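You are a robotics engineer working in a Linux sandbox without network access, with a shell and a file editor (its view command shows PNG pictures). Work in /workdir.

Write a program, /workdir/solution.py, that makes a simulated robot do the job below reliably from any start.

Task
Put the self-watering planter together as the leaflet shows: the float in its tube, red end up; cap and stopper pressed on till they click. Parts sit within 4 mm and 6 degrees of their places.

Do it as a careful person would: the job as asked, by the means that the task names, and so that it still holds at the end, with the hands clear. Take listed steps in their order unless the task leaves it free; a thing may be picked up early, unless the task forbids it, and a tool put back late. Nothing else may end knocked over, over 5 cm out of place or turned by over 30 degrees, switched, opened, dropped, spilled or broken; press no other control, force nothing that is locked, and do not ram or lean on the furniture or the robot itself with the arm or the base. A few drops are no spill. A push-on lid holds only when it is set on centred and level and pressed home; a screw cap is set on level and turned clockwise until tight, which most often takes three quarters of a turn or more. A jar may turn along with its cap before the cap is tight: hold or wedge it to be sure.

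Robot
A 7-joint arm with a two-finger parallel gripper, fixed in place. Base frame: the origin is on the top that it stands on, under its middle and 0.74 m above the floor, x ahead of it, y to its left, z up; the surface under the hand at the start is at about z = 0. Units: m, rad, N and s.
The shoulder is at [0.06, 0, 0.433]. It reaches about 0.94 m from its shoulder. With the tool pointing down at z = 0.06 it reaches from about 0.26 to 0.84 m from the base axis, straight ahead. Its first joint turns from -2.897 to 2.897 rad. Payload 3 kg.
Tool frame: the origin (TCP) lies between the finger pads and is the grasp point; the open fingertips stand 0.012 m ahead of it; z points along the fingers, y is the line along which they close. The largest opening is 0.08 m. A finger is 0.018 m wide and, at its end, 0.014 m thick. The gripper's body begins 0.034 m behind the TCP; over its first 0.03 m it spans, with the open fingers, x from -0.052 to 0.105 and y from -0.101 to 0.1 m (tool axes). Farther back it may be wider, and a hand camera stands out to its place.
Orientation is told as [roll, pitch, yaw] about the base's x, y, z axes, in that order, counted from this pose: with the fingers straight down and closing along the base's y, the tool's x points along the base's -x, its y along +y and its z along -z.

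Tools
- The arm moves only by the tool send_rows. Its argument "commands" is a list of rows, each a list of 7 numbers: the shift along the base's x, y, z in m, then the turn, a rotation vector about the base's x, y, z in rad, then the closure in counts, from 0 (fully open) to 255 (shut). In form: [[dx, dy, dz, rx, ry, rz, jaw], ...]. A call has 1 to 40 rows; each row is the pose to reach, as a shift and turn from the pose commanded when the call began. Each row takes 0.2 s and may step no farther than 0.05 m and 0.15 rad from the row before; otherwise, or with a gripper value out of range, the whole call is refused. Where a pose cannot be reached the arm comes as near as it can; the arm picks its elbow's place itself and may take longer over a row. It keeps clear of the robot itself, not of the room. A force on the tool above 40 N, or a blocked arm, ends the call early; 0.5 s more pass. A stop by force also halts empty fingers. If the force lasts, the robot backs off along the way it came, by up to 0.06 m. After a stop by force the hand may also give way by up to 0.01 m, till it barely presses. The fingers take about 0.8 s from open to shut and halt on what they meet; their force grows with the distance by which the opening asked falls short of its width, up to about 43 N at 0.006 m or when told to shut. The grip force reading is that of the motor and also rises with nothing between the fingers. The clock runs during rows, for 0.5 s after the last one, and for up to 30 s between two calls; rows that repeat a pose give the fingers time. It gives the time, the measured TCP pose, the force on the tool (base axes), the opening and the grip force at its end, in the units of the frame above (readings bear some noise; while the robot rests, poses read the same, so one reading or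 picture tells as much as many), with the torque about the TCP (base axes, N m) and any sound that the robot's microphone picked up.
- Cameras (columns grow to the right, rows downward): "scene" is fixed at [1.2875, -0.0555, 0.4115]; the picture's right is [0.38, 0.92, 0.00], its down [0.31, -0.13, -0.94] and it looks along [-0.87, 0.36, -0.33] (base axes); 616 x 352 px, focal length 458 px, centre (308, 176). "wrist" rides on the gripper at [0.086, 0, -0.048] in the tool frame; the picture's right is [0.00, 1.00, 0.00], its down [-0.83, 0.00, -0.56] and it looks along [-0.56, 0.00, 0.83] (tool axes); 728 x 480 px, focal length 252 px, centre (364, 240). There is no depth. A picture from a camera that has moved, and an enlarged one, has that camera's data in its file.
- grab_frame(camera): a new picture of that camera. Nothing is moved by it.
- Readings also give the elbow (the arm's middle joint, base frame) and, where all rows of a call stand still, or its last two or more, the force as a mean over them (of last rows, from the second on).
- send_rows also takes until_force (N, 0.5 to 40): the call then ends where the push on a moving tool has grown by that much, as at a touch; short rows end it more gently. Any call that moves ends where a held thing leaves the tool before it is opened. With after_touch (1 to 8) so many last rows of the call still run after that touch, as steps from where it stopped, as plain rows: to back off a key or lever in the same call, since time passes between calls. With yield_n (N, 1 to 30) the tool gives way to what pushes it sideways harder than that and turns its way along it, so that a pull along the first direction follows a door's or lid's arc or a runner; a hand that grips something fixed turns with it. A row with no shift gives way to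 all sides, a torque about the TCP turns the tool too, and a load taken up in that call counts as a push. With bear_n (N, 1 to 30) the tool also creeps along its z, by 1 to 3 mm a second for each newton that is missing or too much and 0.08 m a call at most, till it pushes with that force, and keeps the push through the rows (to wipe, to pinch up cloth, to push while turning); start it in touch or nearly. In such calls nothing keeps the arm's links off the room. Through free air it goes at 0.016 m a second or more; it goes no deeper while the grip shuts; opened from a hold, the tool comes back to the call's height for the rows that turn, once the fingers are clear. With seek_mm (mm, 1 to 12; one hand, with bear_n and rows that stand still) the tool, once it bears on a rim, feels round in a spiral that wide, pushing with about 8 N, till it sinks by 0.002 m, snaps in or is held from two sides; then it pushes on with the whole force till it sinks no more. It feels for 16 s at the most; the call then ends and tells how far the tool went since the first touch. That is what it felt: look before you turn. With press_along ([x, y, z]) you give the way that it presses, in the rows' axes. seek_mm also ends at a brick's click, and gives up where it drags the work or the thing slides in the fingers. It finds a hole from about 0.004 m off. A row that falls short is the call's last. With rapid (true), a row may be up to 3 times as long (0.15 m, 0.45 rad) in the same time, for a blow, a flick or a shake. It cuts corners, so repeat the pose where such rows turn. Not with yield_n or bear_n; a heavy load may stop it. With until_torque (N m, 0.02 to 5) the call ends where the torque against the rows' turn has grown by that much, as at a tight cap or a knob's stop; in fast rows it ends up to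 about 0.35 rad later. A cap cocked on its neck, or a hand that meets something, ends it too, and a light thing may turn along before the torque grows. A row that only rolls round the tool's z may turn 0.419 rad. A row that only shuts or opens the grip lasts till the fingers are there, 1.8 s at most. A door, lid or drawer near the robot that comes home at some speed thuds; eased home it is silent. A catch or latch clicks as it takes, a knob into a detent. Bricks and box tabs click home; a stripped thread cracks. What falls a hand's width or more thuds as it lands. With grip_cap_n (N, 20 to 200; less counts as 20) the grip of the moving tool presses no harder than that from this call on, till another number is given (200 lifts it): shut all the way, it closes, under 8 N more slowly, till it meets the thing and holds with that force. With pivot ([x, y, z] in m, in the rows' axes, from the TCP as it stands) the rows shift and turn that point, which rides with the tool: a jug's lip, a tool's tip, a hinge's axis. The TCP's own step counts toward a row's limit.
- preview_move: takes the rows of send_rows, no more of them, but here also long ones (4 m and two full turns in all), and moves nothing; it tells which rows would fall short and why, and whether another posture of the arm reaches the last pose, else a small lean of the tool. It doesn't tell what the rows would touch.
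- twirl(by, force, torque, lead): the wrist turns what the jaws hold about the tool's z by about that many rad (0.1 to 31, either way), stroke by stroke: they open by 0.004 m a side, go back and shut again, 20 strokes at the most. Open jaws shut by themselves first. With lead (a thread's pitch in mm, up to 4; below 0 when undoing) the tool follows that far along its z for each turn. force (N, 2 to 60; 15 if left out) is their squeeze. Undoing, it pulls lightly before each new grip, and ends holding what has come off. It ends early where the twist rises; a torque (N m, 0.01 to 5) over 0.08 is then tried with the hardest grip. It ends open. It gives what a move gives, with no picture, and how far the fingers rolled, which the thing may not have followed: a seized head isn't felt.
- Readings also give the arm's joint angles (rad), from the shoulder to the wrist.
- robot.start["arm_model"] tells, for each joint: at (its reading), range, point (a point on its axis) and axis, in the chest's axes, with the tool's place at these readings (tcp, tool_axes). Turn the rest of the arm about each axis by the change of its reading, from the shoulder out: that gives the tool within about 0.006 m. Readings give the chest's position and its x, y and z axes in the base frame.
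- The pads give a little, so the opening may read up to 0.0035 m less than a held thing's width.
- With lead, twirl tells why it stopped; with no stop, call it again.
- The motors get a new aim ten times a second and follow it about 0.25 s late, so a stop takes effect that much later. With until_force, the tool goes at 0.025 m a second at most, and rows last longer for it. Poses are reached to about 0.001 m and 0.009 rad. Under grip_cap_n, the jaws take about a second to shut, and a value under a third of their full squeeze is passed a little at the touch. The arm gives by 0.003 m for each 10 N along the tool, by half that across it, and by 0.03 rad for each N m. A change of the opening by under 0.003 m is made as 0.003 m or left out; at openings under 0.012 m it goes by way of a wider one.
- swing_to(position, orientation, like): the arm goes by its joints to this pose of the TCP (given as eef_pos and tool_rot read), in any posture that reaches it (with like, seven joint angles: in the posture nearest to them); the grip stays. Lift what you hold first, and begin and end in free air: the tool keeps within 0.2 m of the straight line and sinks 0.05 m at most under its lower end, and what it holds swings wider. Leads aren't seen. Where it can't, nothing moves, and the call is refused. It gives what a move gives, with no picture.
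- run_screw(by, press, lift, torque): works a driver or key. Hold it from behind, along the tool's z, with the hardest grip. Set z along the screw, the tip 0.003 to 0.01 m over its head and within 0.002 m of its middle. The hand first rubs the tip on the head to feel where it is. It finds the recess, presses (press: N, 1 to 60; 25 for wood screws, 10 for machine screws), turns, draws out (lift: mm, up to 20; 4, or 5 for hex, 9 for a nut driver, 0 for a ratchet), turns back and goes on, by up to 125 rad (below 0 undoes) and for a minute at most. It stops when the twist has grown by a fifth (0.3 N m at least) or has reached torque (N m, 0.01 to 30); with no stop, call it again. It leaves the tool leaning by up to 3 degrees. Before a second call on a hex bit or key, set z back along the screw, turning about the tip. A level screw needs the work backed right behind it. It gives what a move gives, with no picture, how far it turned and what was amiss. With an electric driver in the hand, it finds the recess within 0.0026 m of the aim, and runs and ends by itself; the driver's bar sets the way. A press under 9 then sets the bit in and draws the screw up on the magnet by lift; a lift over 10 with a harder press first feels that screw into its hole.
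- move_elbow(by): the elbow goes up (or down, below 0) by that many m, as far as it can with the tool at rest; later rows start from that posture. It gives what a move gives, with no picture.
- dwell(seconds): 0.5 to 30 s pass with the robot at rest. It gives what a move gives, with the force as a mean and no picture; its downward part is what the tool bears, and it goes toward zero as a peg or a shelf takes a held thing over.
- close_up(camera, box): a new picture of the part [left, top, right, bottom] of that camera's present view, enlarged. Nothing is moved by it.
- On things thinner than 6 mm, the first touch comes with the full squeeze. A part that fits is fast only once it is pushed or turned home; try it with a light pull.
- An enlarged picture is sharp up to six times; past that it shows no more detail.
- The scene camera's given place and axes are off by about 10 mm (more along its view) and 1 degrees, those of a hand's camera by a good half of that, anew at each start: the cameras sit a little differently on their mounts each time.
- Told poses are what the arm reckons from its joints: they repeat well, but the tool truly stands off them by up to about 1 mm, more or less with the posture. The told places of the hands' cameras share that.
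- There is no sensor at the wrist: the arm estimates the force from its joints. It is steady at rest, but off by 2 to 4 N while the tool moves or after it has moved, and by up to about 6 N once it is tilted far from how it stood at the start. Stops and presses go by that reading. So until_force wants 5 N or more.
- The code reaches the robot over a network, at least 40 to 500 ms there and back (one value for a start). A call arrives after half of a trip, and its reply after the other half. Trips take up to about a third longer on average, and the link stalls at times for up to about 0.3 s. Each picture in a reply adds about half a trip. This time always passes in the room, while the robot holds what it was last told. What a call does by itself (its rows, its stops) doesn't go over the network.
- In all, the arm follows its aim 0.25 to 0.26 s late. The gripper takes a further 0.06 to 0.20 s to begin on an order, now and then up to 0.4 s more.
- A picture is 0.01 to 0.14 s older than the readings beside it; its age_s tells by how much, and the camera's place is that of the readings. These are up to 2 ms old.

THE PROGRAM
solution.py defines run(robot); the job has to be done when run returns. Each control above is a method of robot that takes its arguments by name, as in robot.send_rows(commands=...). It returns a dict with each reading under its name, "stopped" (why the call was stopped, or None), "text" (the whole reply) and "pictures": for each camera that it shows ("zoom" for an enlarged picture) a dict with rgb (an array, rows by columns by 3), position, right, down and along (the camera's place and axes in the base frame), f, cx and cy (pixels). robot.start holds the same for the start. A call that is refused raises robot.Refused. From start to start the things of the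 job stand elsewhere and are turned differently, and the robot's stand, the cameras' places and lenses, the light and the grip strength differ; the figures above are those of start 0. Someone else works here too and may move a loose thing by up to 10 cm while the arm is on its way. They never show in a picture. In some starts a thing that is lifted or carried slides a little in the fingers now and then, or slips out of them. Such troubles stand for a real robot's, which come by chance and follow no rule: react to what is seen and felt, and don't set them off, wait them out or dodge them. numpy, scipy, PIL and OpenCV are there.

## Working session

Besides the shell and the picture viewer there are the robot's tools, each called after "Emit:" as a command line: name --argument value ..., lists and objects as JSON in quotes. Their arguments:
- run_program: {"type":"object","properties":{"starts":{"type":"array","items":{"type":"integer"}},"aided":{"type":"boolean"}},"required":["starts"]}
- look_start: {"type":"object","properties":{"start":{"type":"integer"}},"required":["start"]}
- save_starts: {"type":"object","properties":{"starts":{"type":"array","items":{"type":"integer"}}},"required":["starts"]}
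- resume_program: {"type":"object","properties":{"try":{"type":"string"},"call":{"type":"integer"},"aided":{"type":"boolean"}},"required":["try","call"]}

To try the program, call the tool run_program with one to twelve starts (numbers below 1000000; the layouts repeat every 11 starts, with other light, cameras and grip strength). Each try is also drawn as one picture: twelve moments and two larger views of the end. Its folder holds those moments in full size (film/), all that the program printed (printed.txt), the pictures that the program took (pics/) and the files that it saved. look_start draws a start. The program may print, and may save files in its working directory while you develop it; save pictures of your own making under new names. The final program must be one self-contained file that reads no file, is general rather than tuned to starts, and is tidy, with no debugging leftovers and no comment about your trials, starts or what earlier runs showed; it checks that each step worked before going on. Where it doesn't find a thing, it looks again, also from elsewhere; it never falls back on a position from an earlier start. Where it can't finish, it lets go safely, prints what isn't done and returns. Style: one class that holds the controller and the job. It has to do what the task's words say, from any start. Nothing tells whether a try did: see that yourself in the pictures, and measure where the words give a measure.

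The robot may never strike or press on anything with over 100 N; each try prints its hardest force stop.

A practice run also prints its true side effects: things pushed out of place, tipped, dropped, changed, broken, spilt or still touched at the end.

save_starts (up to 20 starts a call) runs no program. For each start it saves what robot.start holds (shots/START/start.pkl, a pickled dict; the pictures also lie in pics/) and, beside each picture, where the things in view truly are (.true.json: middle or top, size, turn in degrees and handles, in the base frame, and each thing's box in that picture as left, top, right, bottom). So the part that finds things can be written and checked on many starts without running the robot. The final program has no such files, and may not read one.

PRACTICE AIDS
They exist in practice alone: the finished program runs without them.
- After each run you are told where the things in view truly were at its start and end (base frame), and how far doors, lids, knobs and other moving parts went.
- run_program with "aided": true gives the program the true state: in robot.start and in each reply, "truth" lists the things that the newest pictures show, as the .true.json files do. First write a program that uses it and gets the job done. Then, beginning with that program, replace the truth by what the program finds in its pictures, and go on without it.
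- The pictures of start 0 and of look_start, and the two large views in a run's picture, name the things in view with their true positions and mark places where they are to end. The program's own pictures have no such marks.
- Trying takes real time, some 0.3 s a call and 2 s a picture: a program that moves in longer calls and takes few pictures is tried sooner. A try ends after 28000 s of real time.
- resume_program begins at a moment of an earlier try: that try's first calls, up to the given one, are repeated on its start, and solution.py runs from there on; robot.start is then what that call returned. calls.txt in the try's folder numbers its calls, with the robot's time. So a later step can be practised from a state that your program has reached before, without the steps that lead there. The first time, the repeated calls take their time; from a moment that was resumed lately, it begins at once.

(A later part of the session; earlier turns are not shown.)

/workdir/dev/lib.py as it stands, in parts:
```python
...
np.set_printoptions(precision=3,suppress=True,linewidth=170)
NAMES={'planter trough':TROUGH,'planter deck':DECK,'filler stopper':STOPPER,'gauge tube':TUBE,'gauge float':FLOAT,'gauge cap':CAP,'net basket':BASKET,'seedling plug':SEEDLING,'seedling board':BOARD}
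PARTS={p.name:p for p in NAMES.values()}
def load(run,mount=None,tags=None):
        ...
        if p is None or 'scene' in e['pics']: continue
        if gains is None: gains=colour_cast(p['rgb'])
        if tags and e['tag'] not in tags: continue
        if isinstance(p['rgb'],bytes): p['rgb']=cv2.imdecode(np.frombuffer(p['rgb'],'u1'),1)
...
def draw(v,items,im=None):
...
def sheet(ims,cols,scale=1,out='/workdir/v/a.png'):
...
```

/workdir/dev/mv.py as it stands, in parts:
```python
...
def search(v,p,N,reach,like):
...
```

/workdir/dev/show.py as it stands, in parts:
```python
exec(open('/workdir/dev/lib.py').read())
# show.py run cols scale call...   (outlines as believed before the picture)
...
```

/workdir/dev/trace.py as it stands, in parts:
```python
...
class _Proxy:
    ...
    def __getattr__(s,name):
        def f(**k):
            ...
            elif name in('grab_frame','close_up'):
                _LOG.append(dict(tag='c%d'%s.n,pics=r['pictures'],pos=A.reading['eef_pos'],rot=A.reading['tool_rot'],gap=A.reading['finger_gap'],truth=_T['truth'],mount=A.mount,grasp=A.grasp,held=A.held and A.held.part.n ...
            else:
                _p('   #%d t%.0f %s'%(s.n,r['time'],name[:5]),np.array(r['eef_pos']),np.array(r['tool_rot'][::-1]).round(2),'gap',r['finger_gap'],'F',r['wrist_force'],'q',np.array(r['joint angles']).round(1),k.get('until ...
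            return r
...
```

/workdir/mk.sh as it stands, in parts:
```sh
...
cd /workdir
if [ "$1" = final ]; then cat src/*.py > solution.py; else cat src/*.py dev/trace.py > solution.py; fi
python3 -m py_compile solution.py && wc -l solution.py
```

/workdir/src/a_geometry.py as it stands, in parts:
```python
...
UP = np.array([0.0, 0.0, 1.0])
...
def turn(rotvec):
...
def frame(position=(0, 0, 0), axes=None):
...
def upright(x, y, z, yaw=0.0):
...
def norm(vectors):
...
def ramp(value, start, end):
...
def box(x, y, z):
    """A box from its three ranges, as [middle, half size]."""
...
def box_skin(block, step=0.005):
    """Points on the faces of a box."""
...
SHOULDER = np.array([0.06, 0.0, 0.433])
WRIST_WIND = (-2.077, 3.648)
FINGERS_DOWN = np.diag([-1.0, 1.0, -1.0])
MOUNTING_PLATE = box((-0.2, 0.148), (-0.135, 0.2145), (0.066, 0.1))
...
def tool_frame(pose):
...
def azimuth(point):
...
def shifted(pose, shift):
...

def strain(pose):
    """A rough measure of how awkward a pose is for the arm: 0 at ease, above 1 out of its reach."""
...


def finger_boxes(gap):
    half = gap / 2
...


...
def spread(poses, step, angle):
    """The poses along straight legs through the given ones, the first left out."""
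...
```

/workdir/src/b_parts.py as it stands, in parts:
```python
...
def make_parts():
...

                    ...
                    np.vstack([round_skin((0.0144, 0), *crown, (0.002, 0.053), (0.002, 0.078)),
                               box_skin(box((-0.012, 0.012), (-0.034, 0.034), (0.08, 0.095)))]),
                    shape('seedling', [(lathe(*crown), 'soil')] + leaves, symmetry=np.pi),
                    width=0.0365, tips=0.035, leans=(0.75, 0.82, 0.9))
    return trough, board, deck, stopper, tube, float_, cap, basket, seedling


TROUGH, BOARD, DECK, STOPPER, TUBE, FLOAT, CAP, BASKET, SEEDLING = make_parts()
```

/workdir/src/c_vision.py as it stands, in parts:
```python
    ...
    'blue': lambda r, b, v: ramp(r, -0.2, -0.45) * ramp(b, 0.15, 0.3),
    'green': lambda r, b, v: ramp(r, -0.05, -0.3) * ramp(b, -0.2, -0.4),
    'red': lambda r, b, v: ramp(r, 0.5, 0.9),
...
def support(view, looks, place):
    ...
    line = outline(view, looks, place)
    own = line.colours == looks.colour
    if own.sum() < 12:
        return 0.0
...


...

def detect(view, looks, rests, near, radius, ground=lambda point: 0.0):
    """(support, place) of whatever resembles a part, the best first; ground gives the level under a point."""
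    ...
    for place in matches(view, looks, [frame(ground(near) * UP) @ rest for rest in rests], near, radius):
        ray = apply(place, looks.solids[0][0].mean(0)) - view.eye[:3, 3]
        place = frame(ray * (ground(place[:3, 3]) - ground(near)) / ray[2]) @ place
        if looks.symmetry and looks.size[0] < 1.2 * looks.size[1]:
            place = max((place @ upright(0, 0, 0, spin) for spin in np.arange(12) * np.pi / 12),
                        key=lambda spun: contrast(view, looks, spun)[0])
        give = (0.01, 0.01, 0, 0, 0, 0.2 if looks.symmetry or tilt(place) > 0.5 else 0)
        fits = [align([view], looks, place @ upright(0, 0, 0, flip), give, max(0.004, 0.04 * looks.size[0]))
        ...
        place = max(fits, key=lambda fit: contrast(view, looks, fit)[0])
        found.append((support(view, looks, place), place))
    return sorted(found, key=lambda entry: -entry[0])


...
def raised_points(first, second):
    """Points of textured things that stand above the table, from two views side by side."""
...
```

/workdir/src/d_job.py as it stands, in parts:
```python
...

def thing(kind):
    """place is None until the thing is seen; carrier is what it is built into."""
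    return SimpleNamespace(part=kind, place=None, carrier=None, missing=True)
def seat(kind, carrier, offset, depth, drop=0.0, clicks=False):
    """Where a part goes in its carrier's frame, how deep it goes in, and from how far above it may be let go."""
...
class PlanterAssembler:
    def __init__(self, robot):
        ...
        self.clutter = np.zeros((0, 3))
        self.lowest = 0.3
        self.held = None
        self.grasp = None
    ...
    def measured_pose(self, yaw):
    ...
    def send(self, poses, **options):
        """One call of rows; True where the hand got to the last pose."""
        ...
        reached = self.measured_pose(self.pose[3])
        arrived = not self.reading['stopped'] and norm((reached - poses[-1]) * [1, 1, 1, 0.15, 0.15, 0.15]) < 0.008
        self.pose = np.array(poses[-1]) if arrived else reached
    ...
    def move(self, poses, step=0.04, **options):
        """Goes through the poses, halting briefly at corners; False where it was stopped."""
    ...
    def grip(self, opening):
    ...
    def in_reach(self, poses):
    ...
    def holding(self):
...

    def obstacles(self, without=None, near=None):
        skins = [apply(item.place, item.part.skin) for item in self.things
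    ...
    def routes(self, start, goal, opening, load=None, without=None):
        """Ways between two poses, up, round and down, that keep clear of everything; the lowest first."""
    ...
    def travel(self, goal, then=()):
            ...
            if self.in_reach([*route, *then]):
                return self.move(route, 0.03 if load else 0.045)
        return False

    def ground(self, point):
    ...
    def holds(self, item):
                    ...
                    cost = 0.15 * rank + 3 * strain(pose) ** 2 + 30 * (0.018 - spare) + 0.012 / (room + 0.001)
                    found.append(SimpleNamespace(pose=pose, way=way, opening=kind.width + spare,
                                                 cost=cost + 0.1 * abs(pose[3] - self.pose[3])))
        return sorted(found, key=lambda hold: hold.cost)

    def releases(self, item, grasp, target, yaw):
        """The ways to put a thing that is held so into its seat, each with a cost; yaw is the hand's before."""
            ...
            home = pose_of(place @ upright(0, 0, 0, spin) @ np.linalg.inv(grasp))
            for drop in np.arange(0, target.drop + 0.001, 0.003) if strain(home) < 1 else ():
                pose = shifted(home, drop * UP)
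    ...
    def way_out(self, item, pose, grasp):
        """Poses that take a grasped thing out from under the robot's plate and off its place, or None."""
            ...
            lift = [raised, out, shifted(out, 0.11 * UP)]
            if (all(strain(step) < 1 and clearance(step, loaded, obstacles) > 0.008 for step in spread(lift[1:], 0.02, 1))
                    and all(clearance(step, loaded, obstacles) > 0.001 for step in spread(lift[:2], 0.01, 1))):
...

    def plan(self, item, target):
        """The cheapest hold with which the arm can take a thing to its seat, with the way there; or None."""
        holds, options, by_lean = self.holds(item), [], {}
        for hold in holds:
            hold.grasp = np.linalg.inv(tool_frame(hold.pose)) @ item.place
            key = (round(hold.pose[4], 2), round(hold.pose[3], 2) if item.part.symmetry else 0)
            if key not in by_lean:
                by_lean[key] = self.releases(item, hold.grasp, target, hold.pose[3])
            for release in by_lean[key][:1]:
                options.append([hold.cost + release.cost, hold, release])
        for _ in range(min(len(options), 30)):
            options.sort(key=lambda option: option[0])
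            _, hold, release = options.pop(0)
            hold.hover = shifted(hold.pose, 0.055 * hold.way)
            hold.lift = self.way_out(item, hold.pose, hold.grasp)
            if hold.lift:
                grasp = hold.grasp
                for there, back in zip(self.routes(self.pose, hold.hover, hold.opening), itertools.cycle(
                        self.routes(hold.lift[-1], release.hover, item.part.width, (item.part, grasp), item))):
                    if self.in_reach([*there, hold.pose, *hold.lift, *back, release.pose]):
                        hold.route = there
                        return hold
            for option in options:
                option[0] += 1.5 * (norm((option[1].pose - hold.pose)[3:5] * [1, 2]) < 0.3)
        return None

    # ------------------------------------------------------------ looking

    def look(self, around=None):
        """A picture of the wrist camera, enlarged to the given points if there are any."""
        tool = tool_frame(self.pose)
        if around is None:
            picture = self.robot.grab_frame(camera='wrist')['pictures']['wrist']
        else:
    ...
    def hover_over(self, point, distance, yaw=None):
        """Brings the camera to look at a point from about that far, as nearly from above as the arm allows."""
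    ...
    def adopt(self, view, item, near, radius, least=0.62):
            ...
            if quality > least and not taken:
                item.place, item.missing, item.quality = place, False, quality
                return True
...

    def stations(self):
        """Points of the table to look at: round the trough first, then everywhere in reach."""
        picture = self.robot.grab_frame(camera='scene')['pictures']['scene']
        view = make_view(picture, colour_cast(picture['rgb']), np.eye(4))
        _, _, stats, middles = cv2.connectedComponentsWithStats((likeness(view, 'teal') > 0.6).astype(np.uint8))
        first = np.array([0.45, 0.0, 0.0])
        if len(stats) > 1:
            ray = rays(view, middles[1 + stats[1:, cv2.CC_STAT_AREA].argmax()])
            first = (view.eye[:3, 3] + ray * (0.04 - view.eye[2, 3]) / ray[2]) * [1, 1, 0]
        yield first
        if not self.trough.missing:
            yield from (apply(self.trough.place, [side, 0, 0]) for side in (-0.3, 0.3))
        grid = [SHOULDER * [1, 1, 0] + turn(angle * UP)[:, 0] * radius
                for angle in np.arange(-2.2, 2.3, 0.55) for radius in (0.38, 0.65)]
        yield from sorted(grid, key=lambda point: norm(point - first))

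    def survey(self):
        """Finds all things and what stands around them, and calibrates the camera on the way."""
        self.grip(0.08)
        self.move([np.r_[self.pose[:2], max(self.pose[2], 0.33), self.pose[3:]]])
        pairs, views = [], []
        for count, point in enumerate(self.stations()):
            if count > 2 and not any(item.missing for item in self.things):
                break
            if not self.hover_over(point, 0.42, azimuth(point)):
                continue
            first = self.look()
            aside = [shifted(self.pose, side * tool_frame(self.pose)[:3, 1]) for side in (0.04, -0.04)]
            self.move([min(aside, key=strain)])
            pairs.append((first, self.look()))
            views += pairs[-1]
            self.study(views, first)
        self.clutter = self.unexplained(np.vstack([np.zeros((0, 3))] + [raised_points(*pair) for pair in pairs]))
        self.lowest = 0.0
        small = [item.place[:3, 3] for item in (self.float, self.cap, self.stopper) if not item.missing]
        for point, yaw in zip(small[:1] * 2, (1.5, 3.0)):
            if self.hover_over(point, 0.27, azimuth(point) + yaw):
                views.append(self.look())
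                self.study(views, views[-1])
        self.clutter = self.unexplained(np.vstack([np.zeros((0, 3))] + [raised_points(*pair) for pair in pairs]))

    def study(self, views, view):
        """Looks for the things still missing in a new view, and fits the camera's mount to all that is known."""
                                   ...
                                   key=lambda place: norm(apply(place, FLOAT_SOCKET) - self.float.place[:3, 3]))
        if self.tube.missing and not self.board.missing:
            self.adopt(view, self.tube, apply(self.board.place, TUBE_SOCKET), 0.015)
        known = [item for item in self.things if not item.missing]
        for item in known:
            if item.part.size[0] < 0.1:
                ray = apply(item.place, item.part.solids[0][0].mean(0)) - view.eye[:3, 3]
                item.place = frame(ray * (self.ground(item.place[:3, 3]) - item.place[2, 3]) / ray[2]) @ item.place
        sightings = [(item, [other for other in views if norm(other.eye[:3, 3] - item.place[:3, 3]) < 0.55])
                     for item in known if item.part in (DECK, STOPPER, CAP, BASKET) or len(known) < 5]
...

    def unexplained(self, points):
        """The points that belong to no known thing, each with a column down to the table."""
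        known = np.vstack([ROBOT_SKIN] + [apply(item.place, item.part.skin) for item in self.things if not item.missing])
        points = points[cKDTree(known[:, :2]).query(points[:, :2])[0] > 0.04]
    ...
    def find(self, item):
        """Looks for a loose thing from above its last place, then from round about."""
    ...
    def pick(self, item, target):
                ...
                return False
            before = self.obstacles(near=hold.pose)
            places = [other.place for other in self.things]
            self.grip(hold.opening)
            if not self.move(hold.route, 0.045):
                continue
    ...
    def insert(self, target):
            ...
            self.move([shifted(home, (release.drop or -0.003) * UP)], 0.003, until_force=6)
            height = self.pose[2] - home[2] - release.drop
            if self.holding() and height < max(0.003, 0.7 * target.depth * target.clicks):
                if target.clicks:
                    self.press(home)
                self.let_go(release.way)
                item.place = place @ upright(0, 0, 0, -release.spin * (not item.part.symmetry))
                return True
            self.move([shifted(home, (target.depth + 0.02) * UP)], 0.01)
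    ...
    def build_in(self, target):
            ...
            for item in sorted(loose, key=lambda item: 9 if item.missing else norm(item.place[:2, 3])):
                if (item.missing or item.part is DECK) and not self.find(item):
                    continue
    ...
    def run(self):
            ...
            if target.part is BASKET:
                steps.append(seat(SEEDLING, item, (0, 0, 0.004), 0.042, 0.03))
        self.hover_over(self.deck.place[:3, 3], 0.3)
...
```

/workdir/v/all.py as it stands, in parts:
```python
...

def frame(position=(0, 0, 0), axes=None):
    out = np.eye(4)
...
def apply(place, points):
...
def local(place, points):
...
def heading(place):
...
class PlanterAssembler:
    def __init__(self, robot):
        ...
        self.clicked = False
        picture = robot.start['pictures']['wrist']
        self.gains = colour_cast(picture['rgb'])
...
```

View /workdir/v/a.png

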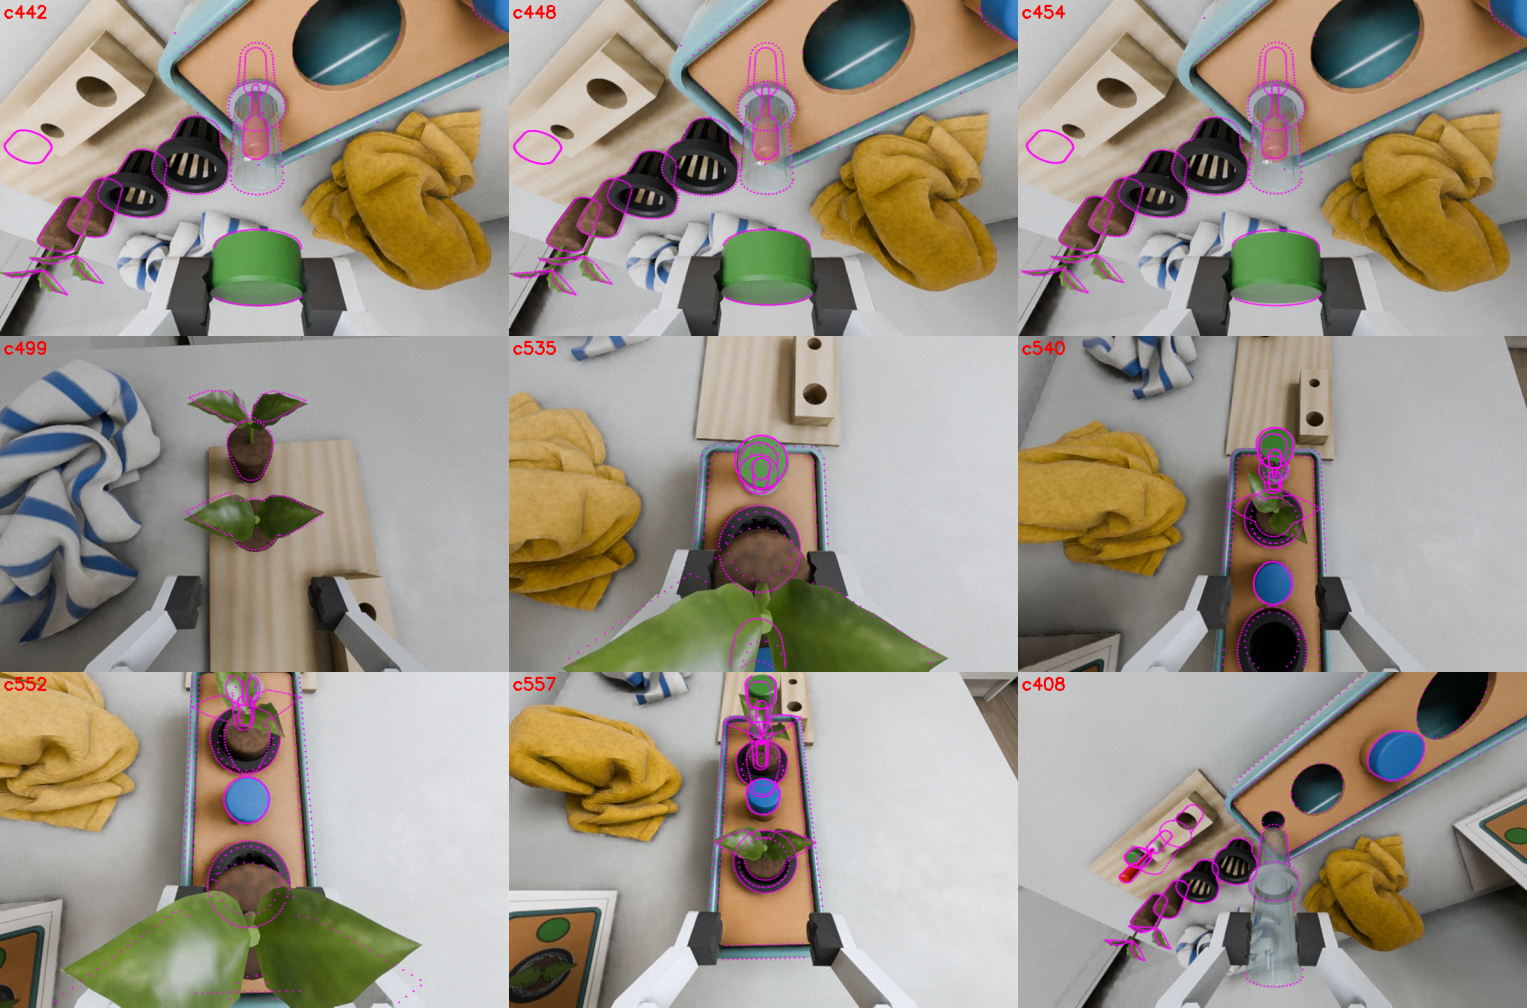

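```bash
cd /workdir; cat > dev/t6.py <<'E'
exec(open('/workdir/dev/lib.py').read())
ims=[]
for s in range(20):
    S=pickle.load(open(f'shots/{s}/start.pkl','rb')); p=S['pictures']['scene']
    T=json.load(open(glob.glob(f'shots/{s}/pics/*scene*.true.json')[0])); T=T if isinstance(T,list) else T.get('things',T)
    v=make_view(p,colour_cast(p['rgb']),np.eye(4)); t0=time.time(); out=[]; items=[]
    for part,name in ((TROUGH,'planter trough'),(BOARD,'seedling board')):
        d=detect(v,part,standing(part),np.array([0.3,0.2,0]),0.7)
        t=[t for t in T if t['name']==name]
        out.append([(round(q,2),((pl[:2,3]-t[0]['centre'][:2])*1e3).round().tolist(),round(np.degrees(wrap(heading(pl)-np.radians(t[0]['yaw']),np.pi)))) for q,pl in d[:2]] if t else None)
        items+=[(part,d[0][1])] if d else []
    print(s,np.round(p['position'],2),np.round(S['eef_pos'],2),str(out).replace('np.float64',''),round(time.time()-t0,1)); ims.append(draw(v,items))
sheet(ims[:12],4,0.55)
E
python3 dev/t6.py
```

```text
0 [ 1.29 -0.06  0.41] [0.48 0.02 0.26] [[((0.76), [-33.0, 16.0], -1), ((0.53), [-80.0, 22.0], -5)], [((0.72), [-17.0, 12.0], -1), ((0.71), [-168.0, -470.0], 0)]] 2.1
1 [ 1.18 -0.09  0.39] [0.45 0.1  0.3 ] [[((0.83), [-21.0, 22.0], 1), ((0.49), [-68.0, 28.0], -4)], [((0.73), [-18.0, 22.0], 0), ((0.62), [-121.0, -460.0], 0)]] 2.0
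2 [ 1.24 -0.08  0.47] [ 0.54 -0.04  0.35] [[((0.92), [-12.0, 5.0], -1), ((0.59), [-36.0, 6.0], -4)], None] 2.4
3 [ 1.12 -0.26  0.54] [ 0.44 -0.02  0.33] [[((0.94), [-1.0, -2.0], 1), ((0.52), [41.0, 2.0], 1)], None] 2.3
4 [ 1.17 -0.33  0.35] [0.46 0.32 0.34] [[((0.89), [-1.0, -4.0], -1), ((0.55), [-46.0, -11.0], -1)], [((0.74), [5.0, -9.0], 0), ((0.52), [60.0, 45.0], -90)]] 2.3
5 [1.25 0.07 0.51] [0.48 0.13 0.34] [[((0.69), [4.0, -9.0], -2), ((0.33), [60.0, -7.0], 1)], [((0.67), [-1.0, -9.0], 0), ((0.63), [-1063.0, 84.0], -8)]] 2.4
6 [ 1.15 -0.04  0.52] [0.52 0.08 0.33] [[((0.88), [2.0, -3.0], -2), ((0.48), [-45.0, 10.0], 1)], [((0.72), [1.0, -4.0], 1), ((0.57), [-323.0, -537.0], -90)]] 2.3
7 [ 1.04 -0.37  0.41] [0.49 0.1  0.3 ] [[((0.91), [-2.0, -1.0], 0), ((0.49), [-39.0, 7.0], 0)], [((0.74), [-2.0, 3.0], 1), ((0.49), [52.0, 59.0], -89)]] 2.2
8 [0.82 0.83 0.51] [0.48 0.3  0.28] [[((0.5), [12.0, 13.0], -1), ((0.41), [-32.0, -5.0], 0)], None] 2.1
9 [ 1.21 -0.12  0.49] [ 0.49 -0.01  0.29] [[((0.91), [16.0, -18.0], 1), ((0.48), [62.0, -12.0], 1)], None] 2.3
10 [ 1.16 -0.39  0.42] [ 0.45 -0.17  0.3 ] [[((0.64), [-82.0, 57.0], -2), ((0.57), [-44.0, 53.0], 0)], None] 2.6
11 [ 1.48 -0.47  0.53] [ 0.48 -0.05  0.33] [[((0.66), [-42.0, 58.0], -3), ((0.55), [-74.0, 63.0], -10)], None] 2.6
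12 [ 1.16 -0.15  0.39] [0.28 0.4  0.29] [[((0.94), [-1.0, 18.0], 1), ((0.57), [-35.0, 21.0], -3)], None] 2.1
13 [ 1.21 -0.08  0.51] [0.49 0.06 0.26] [[((0.89), [-9.0, 23.0], -1), ((0.39), [50.0, 19.0], 0)], [((0.67), [-0.0, 16.0], -1), ((0.55), [-377.0, -521.0], 89)]] 2.2
14 [ 1.16 -0.22  0.5 ] [0.51 0.04 0.31] [[((0.84), [-1.0, -11.0], 0), ((0.51), [41.0, -8.0], 1)], [((0.69), [-2.0, -5.0], 1), ((0.49), [53.0, -4.0], 1)]] 1.9
15 [ 1.12 -0.38  0.4 ] [0.48 0.06 0.33] [[((0.75), [13.0, -15.0], 1), ((0.47), [66.0, -3.0], 1)], None] 1.9
16 [ 1.63 -0.04  0.55] [ 0.5  -0.15  0.27] [[((0.61), [15.0, -16.0], 0), ((0.51), [-36.0, -7.0], -2)], None] 2.6
17 [ 1.41 -0.4   0.43] [0.45 0.34 0.34] [[((0.89), [2.0, -8.0], 1), ((0.59), [-33.0, 1.0], -3)], [((0.74), [-4.0, -4.0], 2), ((0.57), [-11.0, -488.0], 1)]] 2.6
18 [ 0.95 -0.44  0.49] [0.36 0.25 0.26] [[((0.97), [10.0, 20.0], -1), ((0.47), [52.0, 10.0], -1)], [((0.71), [13.0, 15.0], -1), ((0.52), [-527.0, -468.0], -1)]] 2.4
19 [0.94 0.56 0.35] [0.26 0.41 0.33] [[((0.73), [18.0, 10.0], 1), ((0.56), [33.0, 16.0], 2)], [((0.56), [12.0, 2.0], 0), ((0.34), [53.0, 43.0], 0)]] 1.2
```

View /workdir/v/a.png

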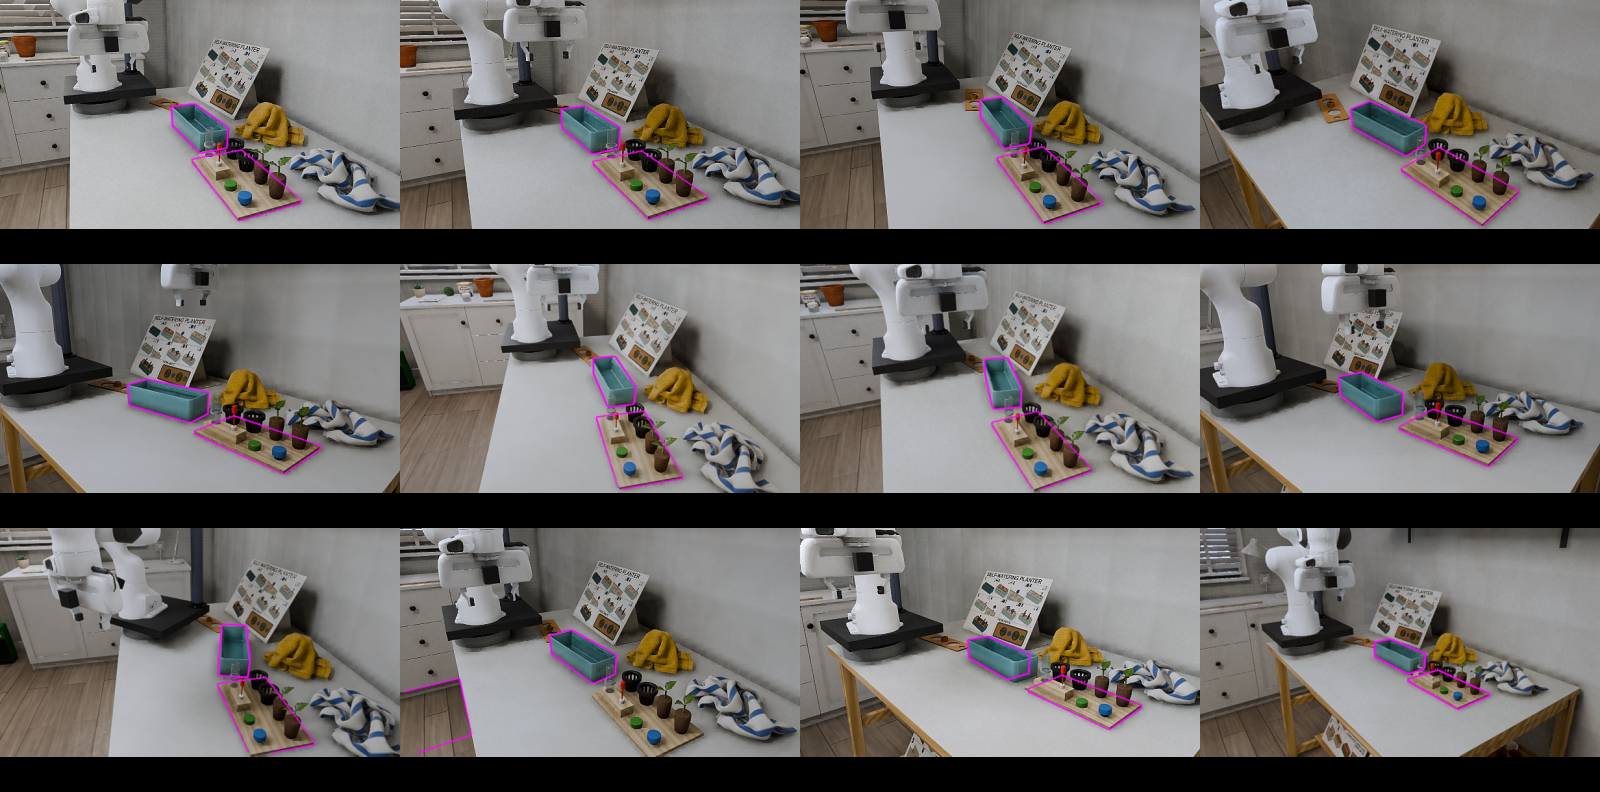

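```bash
cd /workdir; cat > dev/t7.py <<'E'
exec(open('/workdir/dev/lib.py').read())
V=load('012',tags=['c442','c454','c437','c389']); ims=[]
for t,part in (('c437',CAP),('c442',CAP),('c454',CAP),('c389',STOPPER)):
    v=V[t]; e=v.e
    pl=v.tool@e['grasp'] if e['held'] else [p for n,p in e['places'] if n=='cap'][0]
    for give in ((0.002,0.0005,0.002,0,0,0),(0.002,0.0005,0.002,0,0.03,0)):
        f=align([v],part,pl,give,0.003,v.tool); print(t,(local(v.tool,f[:3,3])-local(v.tool,pl[:3,3]))*1e3,np.degrees(tilt(f)).round(1),round(support(v,part,f),2))
    u=project(v,apply(pl,part.middle)); r=int(0.022*v.f/local(v.eye,pl[:3,3])[2])
    im=np.clip(v.rgb,0,255).astype('u1'); k=6
    x0,y0=max(int(u[0])-r,0),max(int(u[1])-r*2//3,0)
    im=cv2.resize(im[y0:y0+4*r//3,x0:x0+2*r],None,fx=k,fy=k,interpolation=cv2.INTER_CUBIC)
    for q in project(v,outline(v,part,pl).points): cv2.circle(im,tuple(((q+.5-[x0,y0])*k).astype(int).tolist()),3,(255,0,255),-1)
    ims.append(im)
print([t for t in v.truth if t['name'] in('gauge cap','filler stopper')])
sheet(ims,2,0.9)
E
python3 dev/t7.py
```

```text
c437 [ 0.442 -0.06  -0.192] 0.0 1.0
c437 [ 0.641 -0.066 -0.305] 0.2 1.0
c442 [ 0.    -0.461 -0.411] 0.2 0.53
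c442 [-0.027 -0.46  -0.352] 0.2 0.53
c454 [ 0.686  0.013 -1.276] 0.3 0.53
c454 [ 0.568  0.061 -0.786] 1.4 0.53
c389 [-2.074 -0.153  1.172] 0.2 0.92
c389 [-1.695 -0.154  0.888] 0.4 0.92
[{'name': 'filler stopper', 'centre': [0.445, 0.282, 0.125], 'size': [0.031, 0.031, 0.024], 'yaw': -13.0, 'tilt': 0, 'foot_top_z': [0.113, 0.137]}, {'name': 'gauge cap', 'centre': [0.77, 0.235, 0.016], 'size': [0.03, 0.03, 0.014], 'yaw': 0.0, 'tilt': 0, 'foot_top_z': [0.009, 0.023]}]
```

View /workdir/v/a.png

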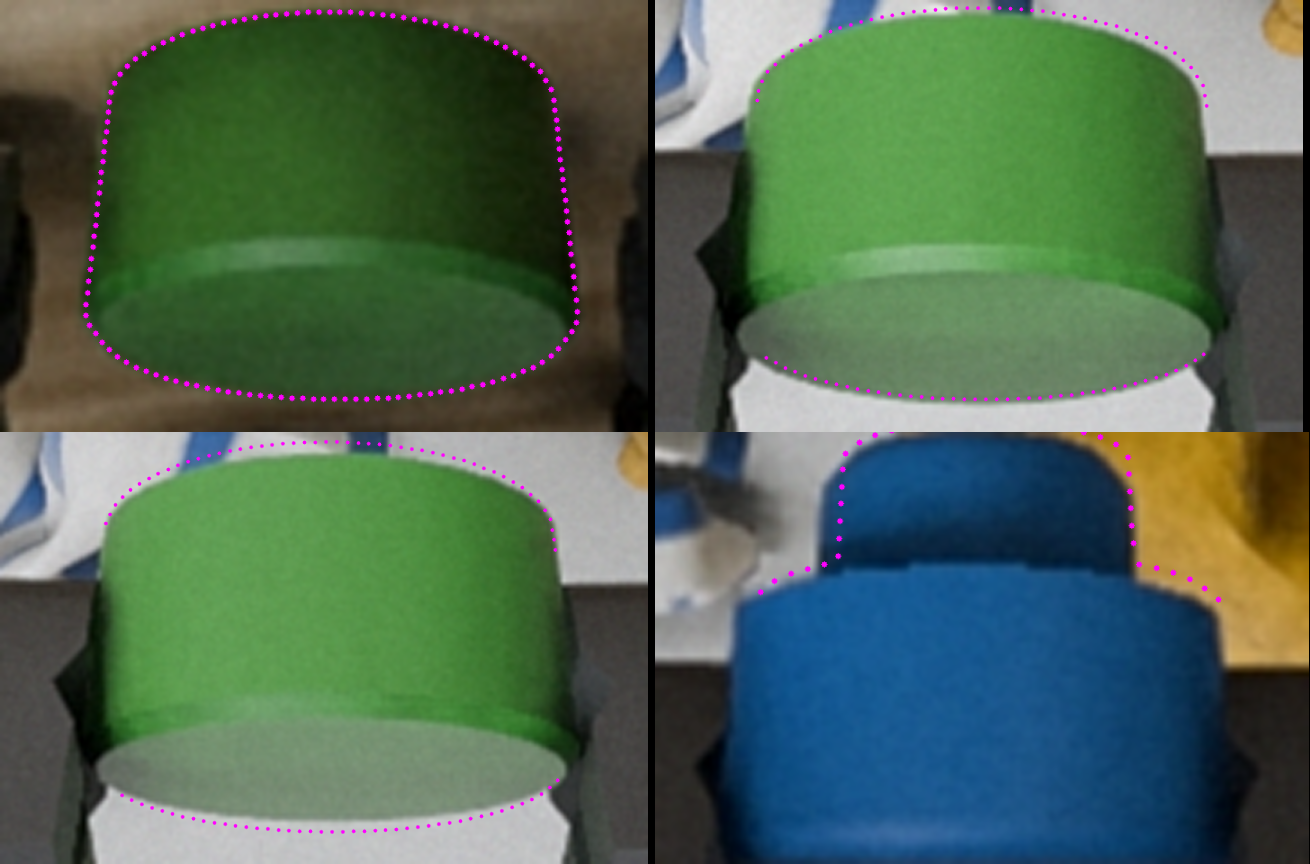

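```bash
cd /workdir; python3 - <<'E'
import re
def sub(f,a,b,n=1):
    s=open(f).read(); assert s.count(a)>=1,(f,a); open(f,'w').write(s.replace(a,b,n))
g='src/a_geometry.py'
s=open(g).read()
a=s.index('def strain(pose):'); b=s.index('def finger_boxes')
s=s[:a]+'''def arm_joints(pose):
    """Where the flange, the wrist and the elbow stand for a pose, with the elbow up."""
    tool = tool_frame(pose)
    flange = apply(tool, -0.207 * UP)
    outward = (flange - SHOULDER) * [1, 1, 0]
    across = outward - (outward @ tool[:3, 2]) * tool[:3, 2]
    wrist = flange - 0.088 * across / norm(across)
    span = norm(wrist - SHOULDER)
    bend = np.arccos(np.clip((span ** 2 + UPPER_ARM ** 2 - FOREARM ** 2) / (2 * span * UPPER_ARM), -1, 1))
    rise = np.arcsin((wrist - SHOULDER)[2] / span) + bend
    return flange, wrist, SHOULDER + UPPER_ARM * (np.cos(rise) * outward / norm(outward) + np.sin(rise) * UP)


def strain(pose, row):
    """A rough measure of how awkward a pose is for the arm: 0 at ease, above 1 out of bounds.

    row is the frame of the line of work, with y away from the robot: the wall behind it may carry shelves.
    """
    flange, wrist, elbow = arm_joints(pose)
    stretch, wind = norm(wrist - SHOULDER), pose[3] - azimuth(flange)
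    past_pole = abs(azimuth(wrist) - 0.1 * np.sign(azimuth(wrist)))
    links = local(row, np.vstack([flange, np.linspace(wrist, elbow, 5)])) + LINK_RADIUS
    shelved = np.maximum(np.minimum(links[:, 1] - SHELF_FRONT, links[:, 2] - SHELF_LEVEL), links[:, 1] - WALL).max()
    return max(0, (stretch - 0.66) / 0.054, (0.27 - stretch) / 0.06, (past_pole - 1.75) / 0.35, 1 + shelved / 0.02,
               (WRIST_WIND[0] + 0.5 - wind) / 0.55, (wind - WRIST_WIND[1] + 0.5) / 0.55)


'''+s[b:]
s=s.replace('''WRIST_WIND = (-2.077, 3.648)
''','''UPPER_ARM, FOREARM, LINK_RADIUS = 0.327, 0.393, 0.07
WRIST_WIND = (-2.077, 3.648)
SHELF_FRONT, SHELF_LEVEL, WALL = 0.1, 0.58, 0.36
''')
open(g,'w').write(s)

p='src/b_parts.py'
sub(p,"""                               box_skin(box((-0.012, 0.012), (-0.034, 0.034), (0.08, 0.095)))]),""",
"""                               *(np.linspace(leaf, leaf.mean(0), 3).reshape(-1, 3) - 0.002 * UP for leaf, _ in leaves)]),""")
sub(p,"width=0.0365, tips=0.035, leans=(0.75, 0.82, 0.9))","width=0.0365, tips=0.04, leans=(0.55, 0.62, 0.5, 0.7, 0.8))")
v='src/c_vision.py'
sub(v,"ramp(r, -0.05, -0.3) * ramp(b, -0.2, -0.4)","ramp(r, -0.04, -0.16) * ramp(b, -0.1, -0.24)")
sub(v,"own = line.colours == looks.colour\n    if own.sum() < 12","own = line.colours != 'clear'\n    if own.sum() < 12")
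sub(v,"give = (0.01, 0.01, 0, 0, 0, 0.2 if","give = (0.01, 0.01, 0.008 * (looks.size[0] > 0.1), 0, 0, 0.2 if")
sub(v,"""        found.append((support(view, looks, place), place))""","""        found.append((support(view, looks, place), place))""")

j='src/d_job.py'
s=open(j).read()
s=s.replace('strain(pose)','self.strain(pose)').replace('strain(home)','self.strain(home)').replace('strain(step)','self.strain(step)').replace('key=strain','key=self.strain')
s=s.replace('''        self.lowest = 0.3
''','''        self.row = np.eye(4)
        self.bumps = []
        self.lowest = 0.3
''')
s=s.replace('''    def obstacles(self, without''','''    def strain(self, pose):
        return strain(pose, self.row) + 2 * any(norm((pose - bump) * POSE_SCALE) < 0.04 for bump in self.bumps)

    def obstacles(self, without''')
s=s.replace("norm((reached - poses[-1]) * [1, 1, 1, 0.15, 0.15, 0.15]) < 0.008","norm((reached - poses[-1]) * POSE_SCALE) < 0.008")
s=s.replace('''                return self.move(route, 0.03 if load else 0.045)
        return False
''','''                return self.follow(route)
        return False

    def follow(self, route):
        """Takes a route through free air; where the arm meets something, it backs off and shuns that place."""
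        path = spread([self.pose, *route], 0.01, 0.05)
        if self.move(route, 0.03 if self.held else 0.045):
            return True
        if self.reading['stopped'] and (self.holding() or not self.held):
            index = int(np.argmin(norm((path - self.pose) * POSE_SCALE)))
            self.bumps.append(path[min(index + 2, len(path) - 1)])
            self.move([path[max(index - 6, 0)]], 0.02)
        return False
''')
s=s.replace("if not self.move(hold.route, 0.045):","if not self.follow(hold.route):")
a=s.index('    def plan(self'); b=s.index('    # ------------------------------------------------------------ looking')
s=s[:a]+'''    def plan(self, item, target):
        """The cheapest hold with which the arm can take a thing to its seat, with the way there; or None."""
        holds, known, tries = self.holds(item), {}, 0
        while holds and tries < 30:
            hold = min(holds, key=lambda option: option.cost)
            if hold.release is None:
                key = (round(hold.pose[4], 2), round(hold.pose[3], 2) if item.part.symmetry else 0)
                if key not in known:
                    known[key] = self.releases(item, hold.grasp, target, hold.pose[3])
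                if known[key]:
                    hold.release = known[key][0]
                    hold.cost += hold.release.cost - LEAST_RELEASE_COST
                    continue
            else:
                tries += 1
                if self.complete(item, hold):
                    return hold
                for other in holds:
                    other.cost += 1.5 * (norm((other.pose - hold.pose)[3:5] * [1, 2]) < 0.3)
            holds = [other for other in holds if other is not hold]
        return None

    def complete(self, item, hold):
        """Finds the ways to a hold and from there to its release; False where the arm can't follow any."""
        hold.lift = self.way_out(item, hold.pose, hold.grasp)
        if hold.lift:
            onward = self.routes(hold.lift[-1], hold.release.hover, item.part.width, (item.part, hold.grasp), item)
            for hold.route, carry in zip(self.routes(self.pose, hold.hover, hold.opening), itertools.cycle(onward)):
                if self.in_reach([*hold.route, hold.pose, *hold.lift, *carry, hold.release.pose]):
                    return True
        return False

'''+s[b:]
s=s.replace('''                    found.append(SimpleNamespace(pose=pose, way=way, opening=kind.width + spare,
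                                                 cost=cost + 0.1 * abs(pose[3] - self.pose[3])))
        return sorted(found, key=lambda hold: hold.cost)''','''                    found.append(SimpleNamespace(pose=pose, way=way, hover=shifted(pose, 0.055 * way), release=None,
                                                 grasp=np.linalg.inv(tool) @ item.place, opening=kind.width + spare,
                                                 cost=cost + 0.1 * abs(pose[3] - self.pose[3])))
                    if room > 0.008:
                        break
        return found''')
s=s.replace("for drop in np.arange(0, target.drop + 0.001, 0.003) if","for drop in np.linspace(0, target.drop, min(int(target.drop / 0.003), 6) + 1) if")
a=s.index('    def stations(self'); b=s.index('    def study(self')
s=s[:a]+'''    def stations(self):
        """Points of the table to look at: along the line of work that the scene camera shows, then all in reach."""
        picture = self.robot.grab_frame(camera='scene')['pictures']['scene']
        view = make_view(picture, colour_cast(picture['rgb']), np.eye(4))
        troughs = detect(view, TROUGH, standing(TROUGH), SHOULDER, 0.8)
        trough = troughs[0][1] if troughs else upright(*self.pose[:2], 0, azimuth(self.pose) + np.pi / 2)
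        boards = [found for side in (-0.3, 0.3)
                  for found in detect(view, BOARD, standing(BOARD), apply(trough, [side, 0, 0]), 0.12) if found[0] > 0.5]
        self.set_row(max(boards, key=lambda found: found[0])[1] if boards else trough, 0.03)
        along = self.row[:3, 0] * np.sign(self.row[:3, 0] @ (trough[:3, 3] - SHOULDER))
        yield from (trough[:3, 3] * [1, 1, 0] + side * along for side in (0, -0.3, 0.3))
        grid = [SHOULDER * [1, 1, 0] + turn(angle * UP)[:, 0] * radius
                for angle in np.arange(-2.2, 2.3, 0.55) for radius in (0.38, 0.65)]
        yield from sorted(grid, key=lambda point: norm(point - trough[:3, 3]))[:9]

    def set_row(self, place, margin=0.0):
        place = upright(*place[:2, 3], 0, heading(place) + np.pi * (local(place, SHOULDER)[1] > 0))
        self.row = place @ frame((0, -margin, 0))

    def survey(self):
        """Finds all things and what stands around them, and calibrates the camera on the way."""
        self.lowest = 0.3
        self.grip(0.08)
        pairs, views = [], []
        for count, point in enumerate(self.stations()):
            if count > 2 and not any(item.missing for item in self.things):
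                break
            if self.hover_over(point, 0.42):
                first = self.look()
                aside = [shifted(self.pose, side * tool_frame(self.pose)[:3, 1]) for side in (0.04, -0.04)]
                self.follow([min(aside, key=lambda pose: self.strain(pose) + local(self.row, pose[:3])[1])])
                pairs.append((first, self.look()))
                views += pairs[-1]
                self.study(views, first)
        self.clutter = self.unexplained(pairs)
        self.lowest = 0.0
        small = [item.place[:3, 3] for item in (self.float, self.cap, self.stopper) if not item.missing]
        for point, yaw in zip(small[:1] * 2, (1.6, 3.1)):
            if self.hover_over(point, 0.27, azimuth(point) + yaw):
                views.append(self.look())
                self.study(views, views[-1])
        self.clutter = self.unexplained(pairs)

'''+s[b:]
s=s.replace('''    def unexplained(self, points):
        """The points that belong to no known thing, each with a column down to the table."""
''','''    def unexplained(self, pairs):
        """The raised points in pairs of views that belong to no known thing, each with a column down to the table."""
        points = np.vstack([np.zeros((0, 3))] + [raised_points(*pair) for pair in pairs])
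''')
s=s.replace('''        if self.tube.missing and not self.board.missing:
''','''        if not self.board.missing:
            self.set_row(self.board.place)
        if self.tube.missing and not self.board.missing:
''')
s=s.replace('''            if item.part.size[0] < 0.1:
                ray = apply(item.place, item.part.solids[0][0].mean(0)) - view.eye[:3, 3]
                item.place = frame(ray * (self.ground(item.place[:3, 3]) - item.place[2, 3]) / ray[2]) @ item.place
''','''            item.place = settled(view, item.part, item.place, self.ground(item.place[:3, 3]) * (item.part.size[0] < 0.1))
''')
s=s.replace("item.place, item.missing, item.quality = place, False, quality","item.place, item.missing = settled(view, item.part, place, ground(place[:3, 3])), False")
s=s.replace("            before = self.obstacles(near=hold.pose)\n","")
s=s.replace("if (item.missing or item.part is DECK) and not self.find(item):","if item.missing and not self.find(item):")
s=s.replace("seat(SEEDLING, item, (0, 0, 0.004), 0.042, 0.03)","seat(SEEDLING, item, (0, 0, 0.004), 0.042, 0.018)")
s=s.replace('''
def thing(kind):''','''
POSE_SCALE = np.array([1, 1, 1, 0.15, 0.15, 0.15])
LEAST_RELEASE_COST = 1.0


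def thing(kind):''')
# seek when the part stops on a rim
s=s.replace('''            height = self.pose[2] - home[2] - release.drop
''','''            height = self.pose[2] - home[2] - release.drop
            if self.holding() and target.clicks and height > 0.7 * target.depth:
                self.send([self.pose] * 2, bear_n=10, seek_mm=3, press_along=[0, 0, -1])
                self.pose = self.measured_pose(self.pose[3])
                height = self.pose[2] - home[2]
                home[:2] = self.pose[:2]
''')
open(j,'w').write(s)
sub(v,'''def detect(view''','''def settled(view, looks, place, level):
    """A place moved along the line of sight till its origin is at that level."""
    ray = apply(place, looks.solids[0][0].mean(0)) - view.eye[:3, 3]
    return frame(ray * (level - place[2, 3]) / ray[2]) @ place


def detect(view''')
sub(v,'''        ray = apply(place, looks.solids[0][0].mean(0)) - view.eye[:3, 3]
        place = frame(ray * (ground(place[:3, 3]) - ground(near)) / ray[2]) @ place
''','''        place = settled(view, looks, place, place[2, 3] + ground(place[:3, 3]) - ground(near))
''')
t='dev/trace.py'
s=open(t).read()
s=s.replace("pics=r['pictures'],","pics={k:dict(p,rgb=cv2.imencode('.jpg',p['rgb'],[1,97])[1].tobytes()) for k,p in r['pictures'].items()},gains=A.gains,")
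s=s.replace("(r['stopped'] or '')[:90])","(r['stopped'] or '').replace('the force on the tool changed by as much as was asked','touch').split(';')[0][11:120],(r['text'][:300] if 'seek_mm' in k else ''))")
open(t,'w').write(s)
sub('dev/lib.py',"        if gains is None: gains=colour_cast(p['rgb'])\n","        if gains is None and 'gains' not in e: gains=colour_cast(p['rgb'])\n")
E
./mk.sh; cat > dev/sum.py <<'E'
import sys,glob,re
# condensed trace: only results and unusual calls
for run in sys.argv[1:]:
  for d in sorted(glob.glob(f'/workdir/runs/{run}*')):
    print('==',d.split('/')[-1]); line=''
    for l in open(d+'/trace.txt'):
        l=l.rstrip().replace('np.float64','').replace('np.True_','True').replace('np.False_','False').replace('array','')
        l=re.sub(r' +',' ',re.sub(r'@\[[^\]]*\]','',l)); l=re.sub(r' q \[[^\]]*\]','',l)
        if l.startswith(' #'):
            if re.search('blocked|limit|REFUSED|left|slid|slip|thud|seek|felt|crack',l): print(l[:330])
        elif l.startswith(('plan','find')) or 'False' in l.split('(')[0]+l.split('(')[-1][:6] and not l.startswith('insert') or '(False' in l or l.startswith('inspect') and '-v' in sys.argv: print(l[:170])
        elif l.startswith('study'): line=l
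        elif l.startswith('survey'): print(line,l)
E
```

```text
1277 solution.py
```

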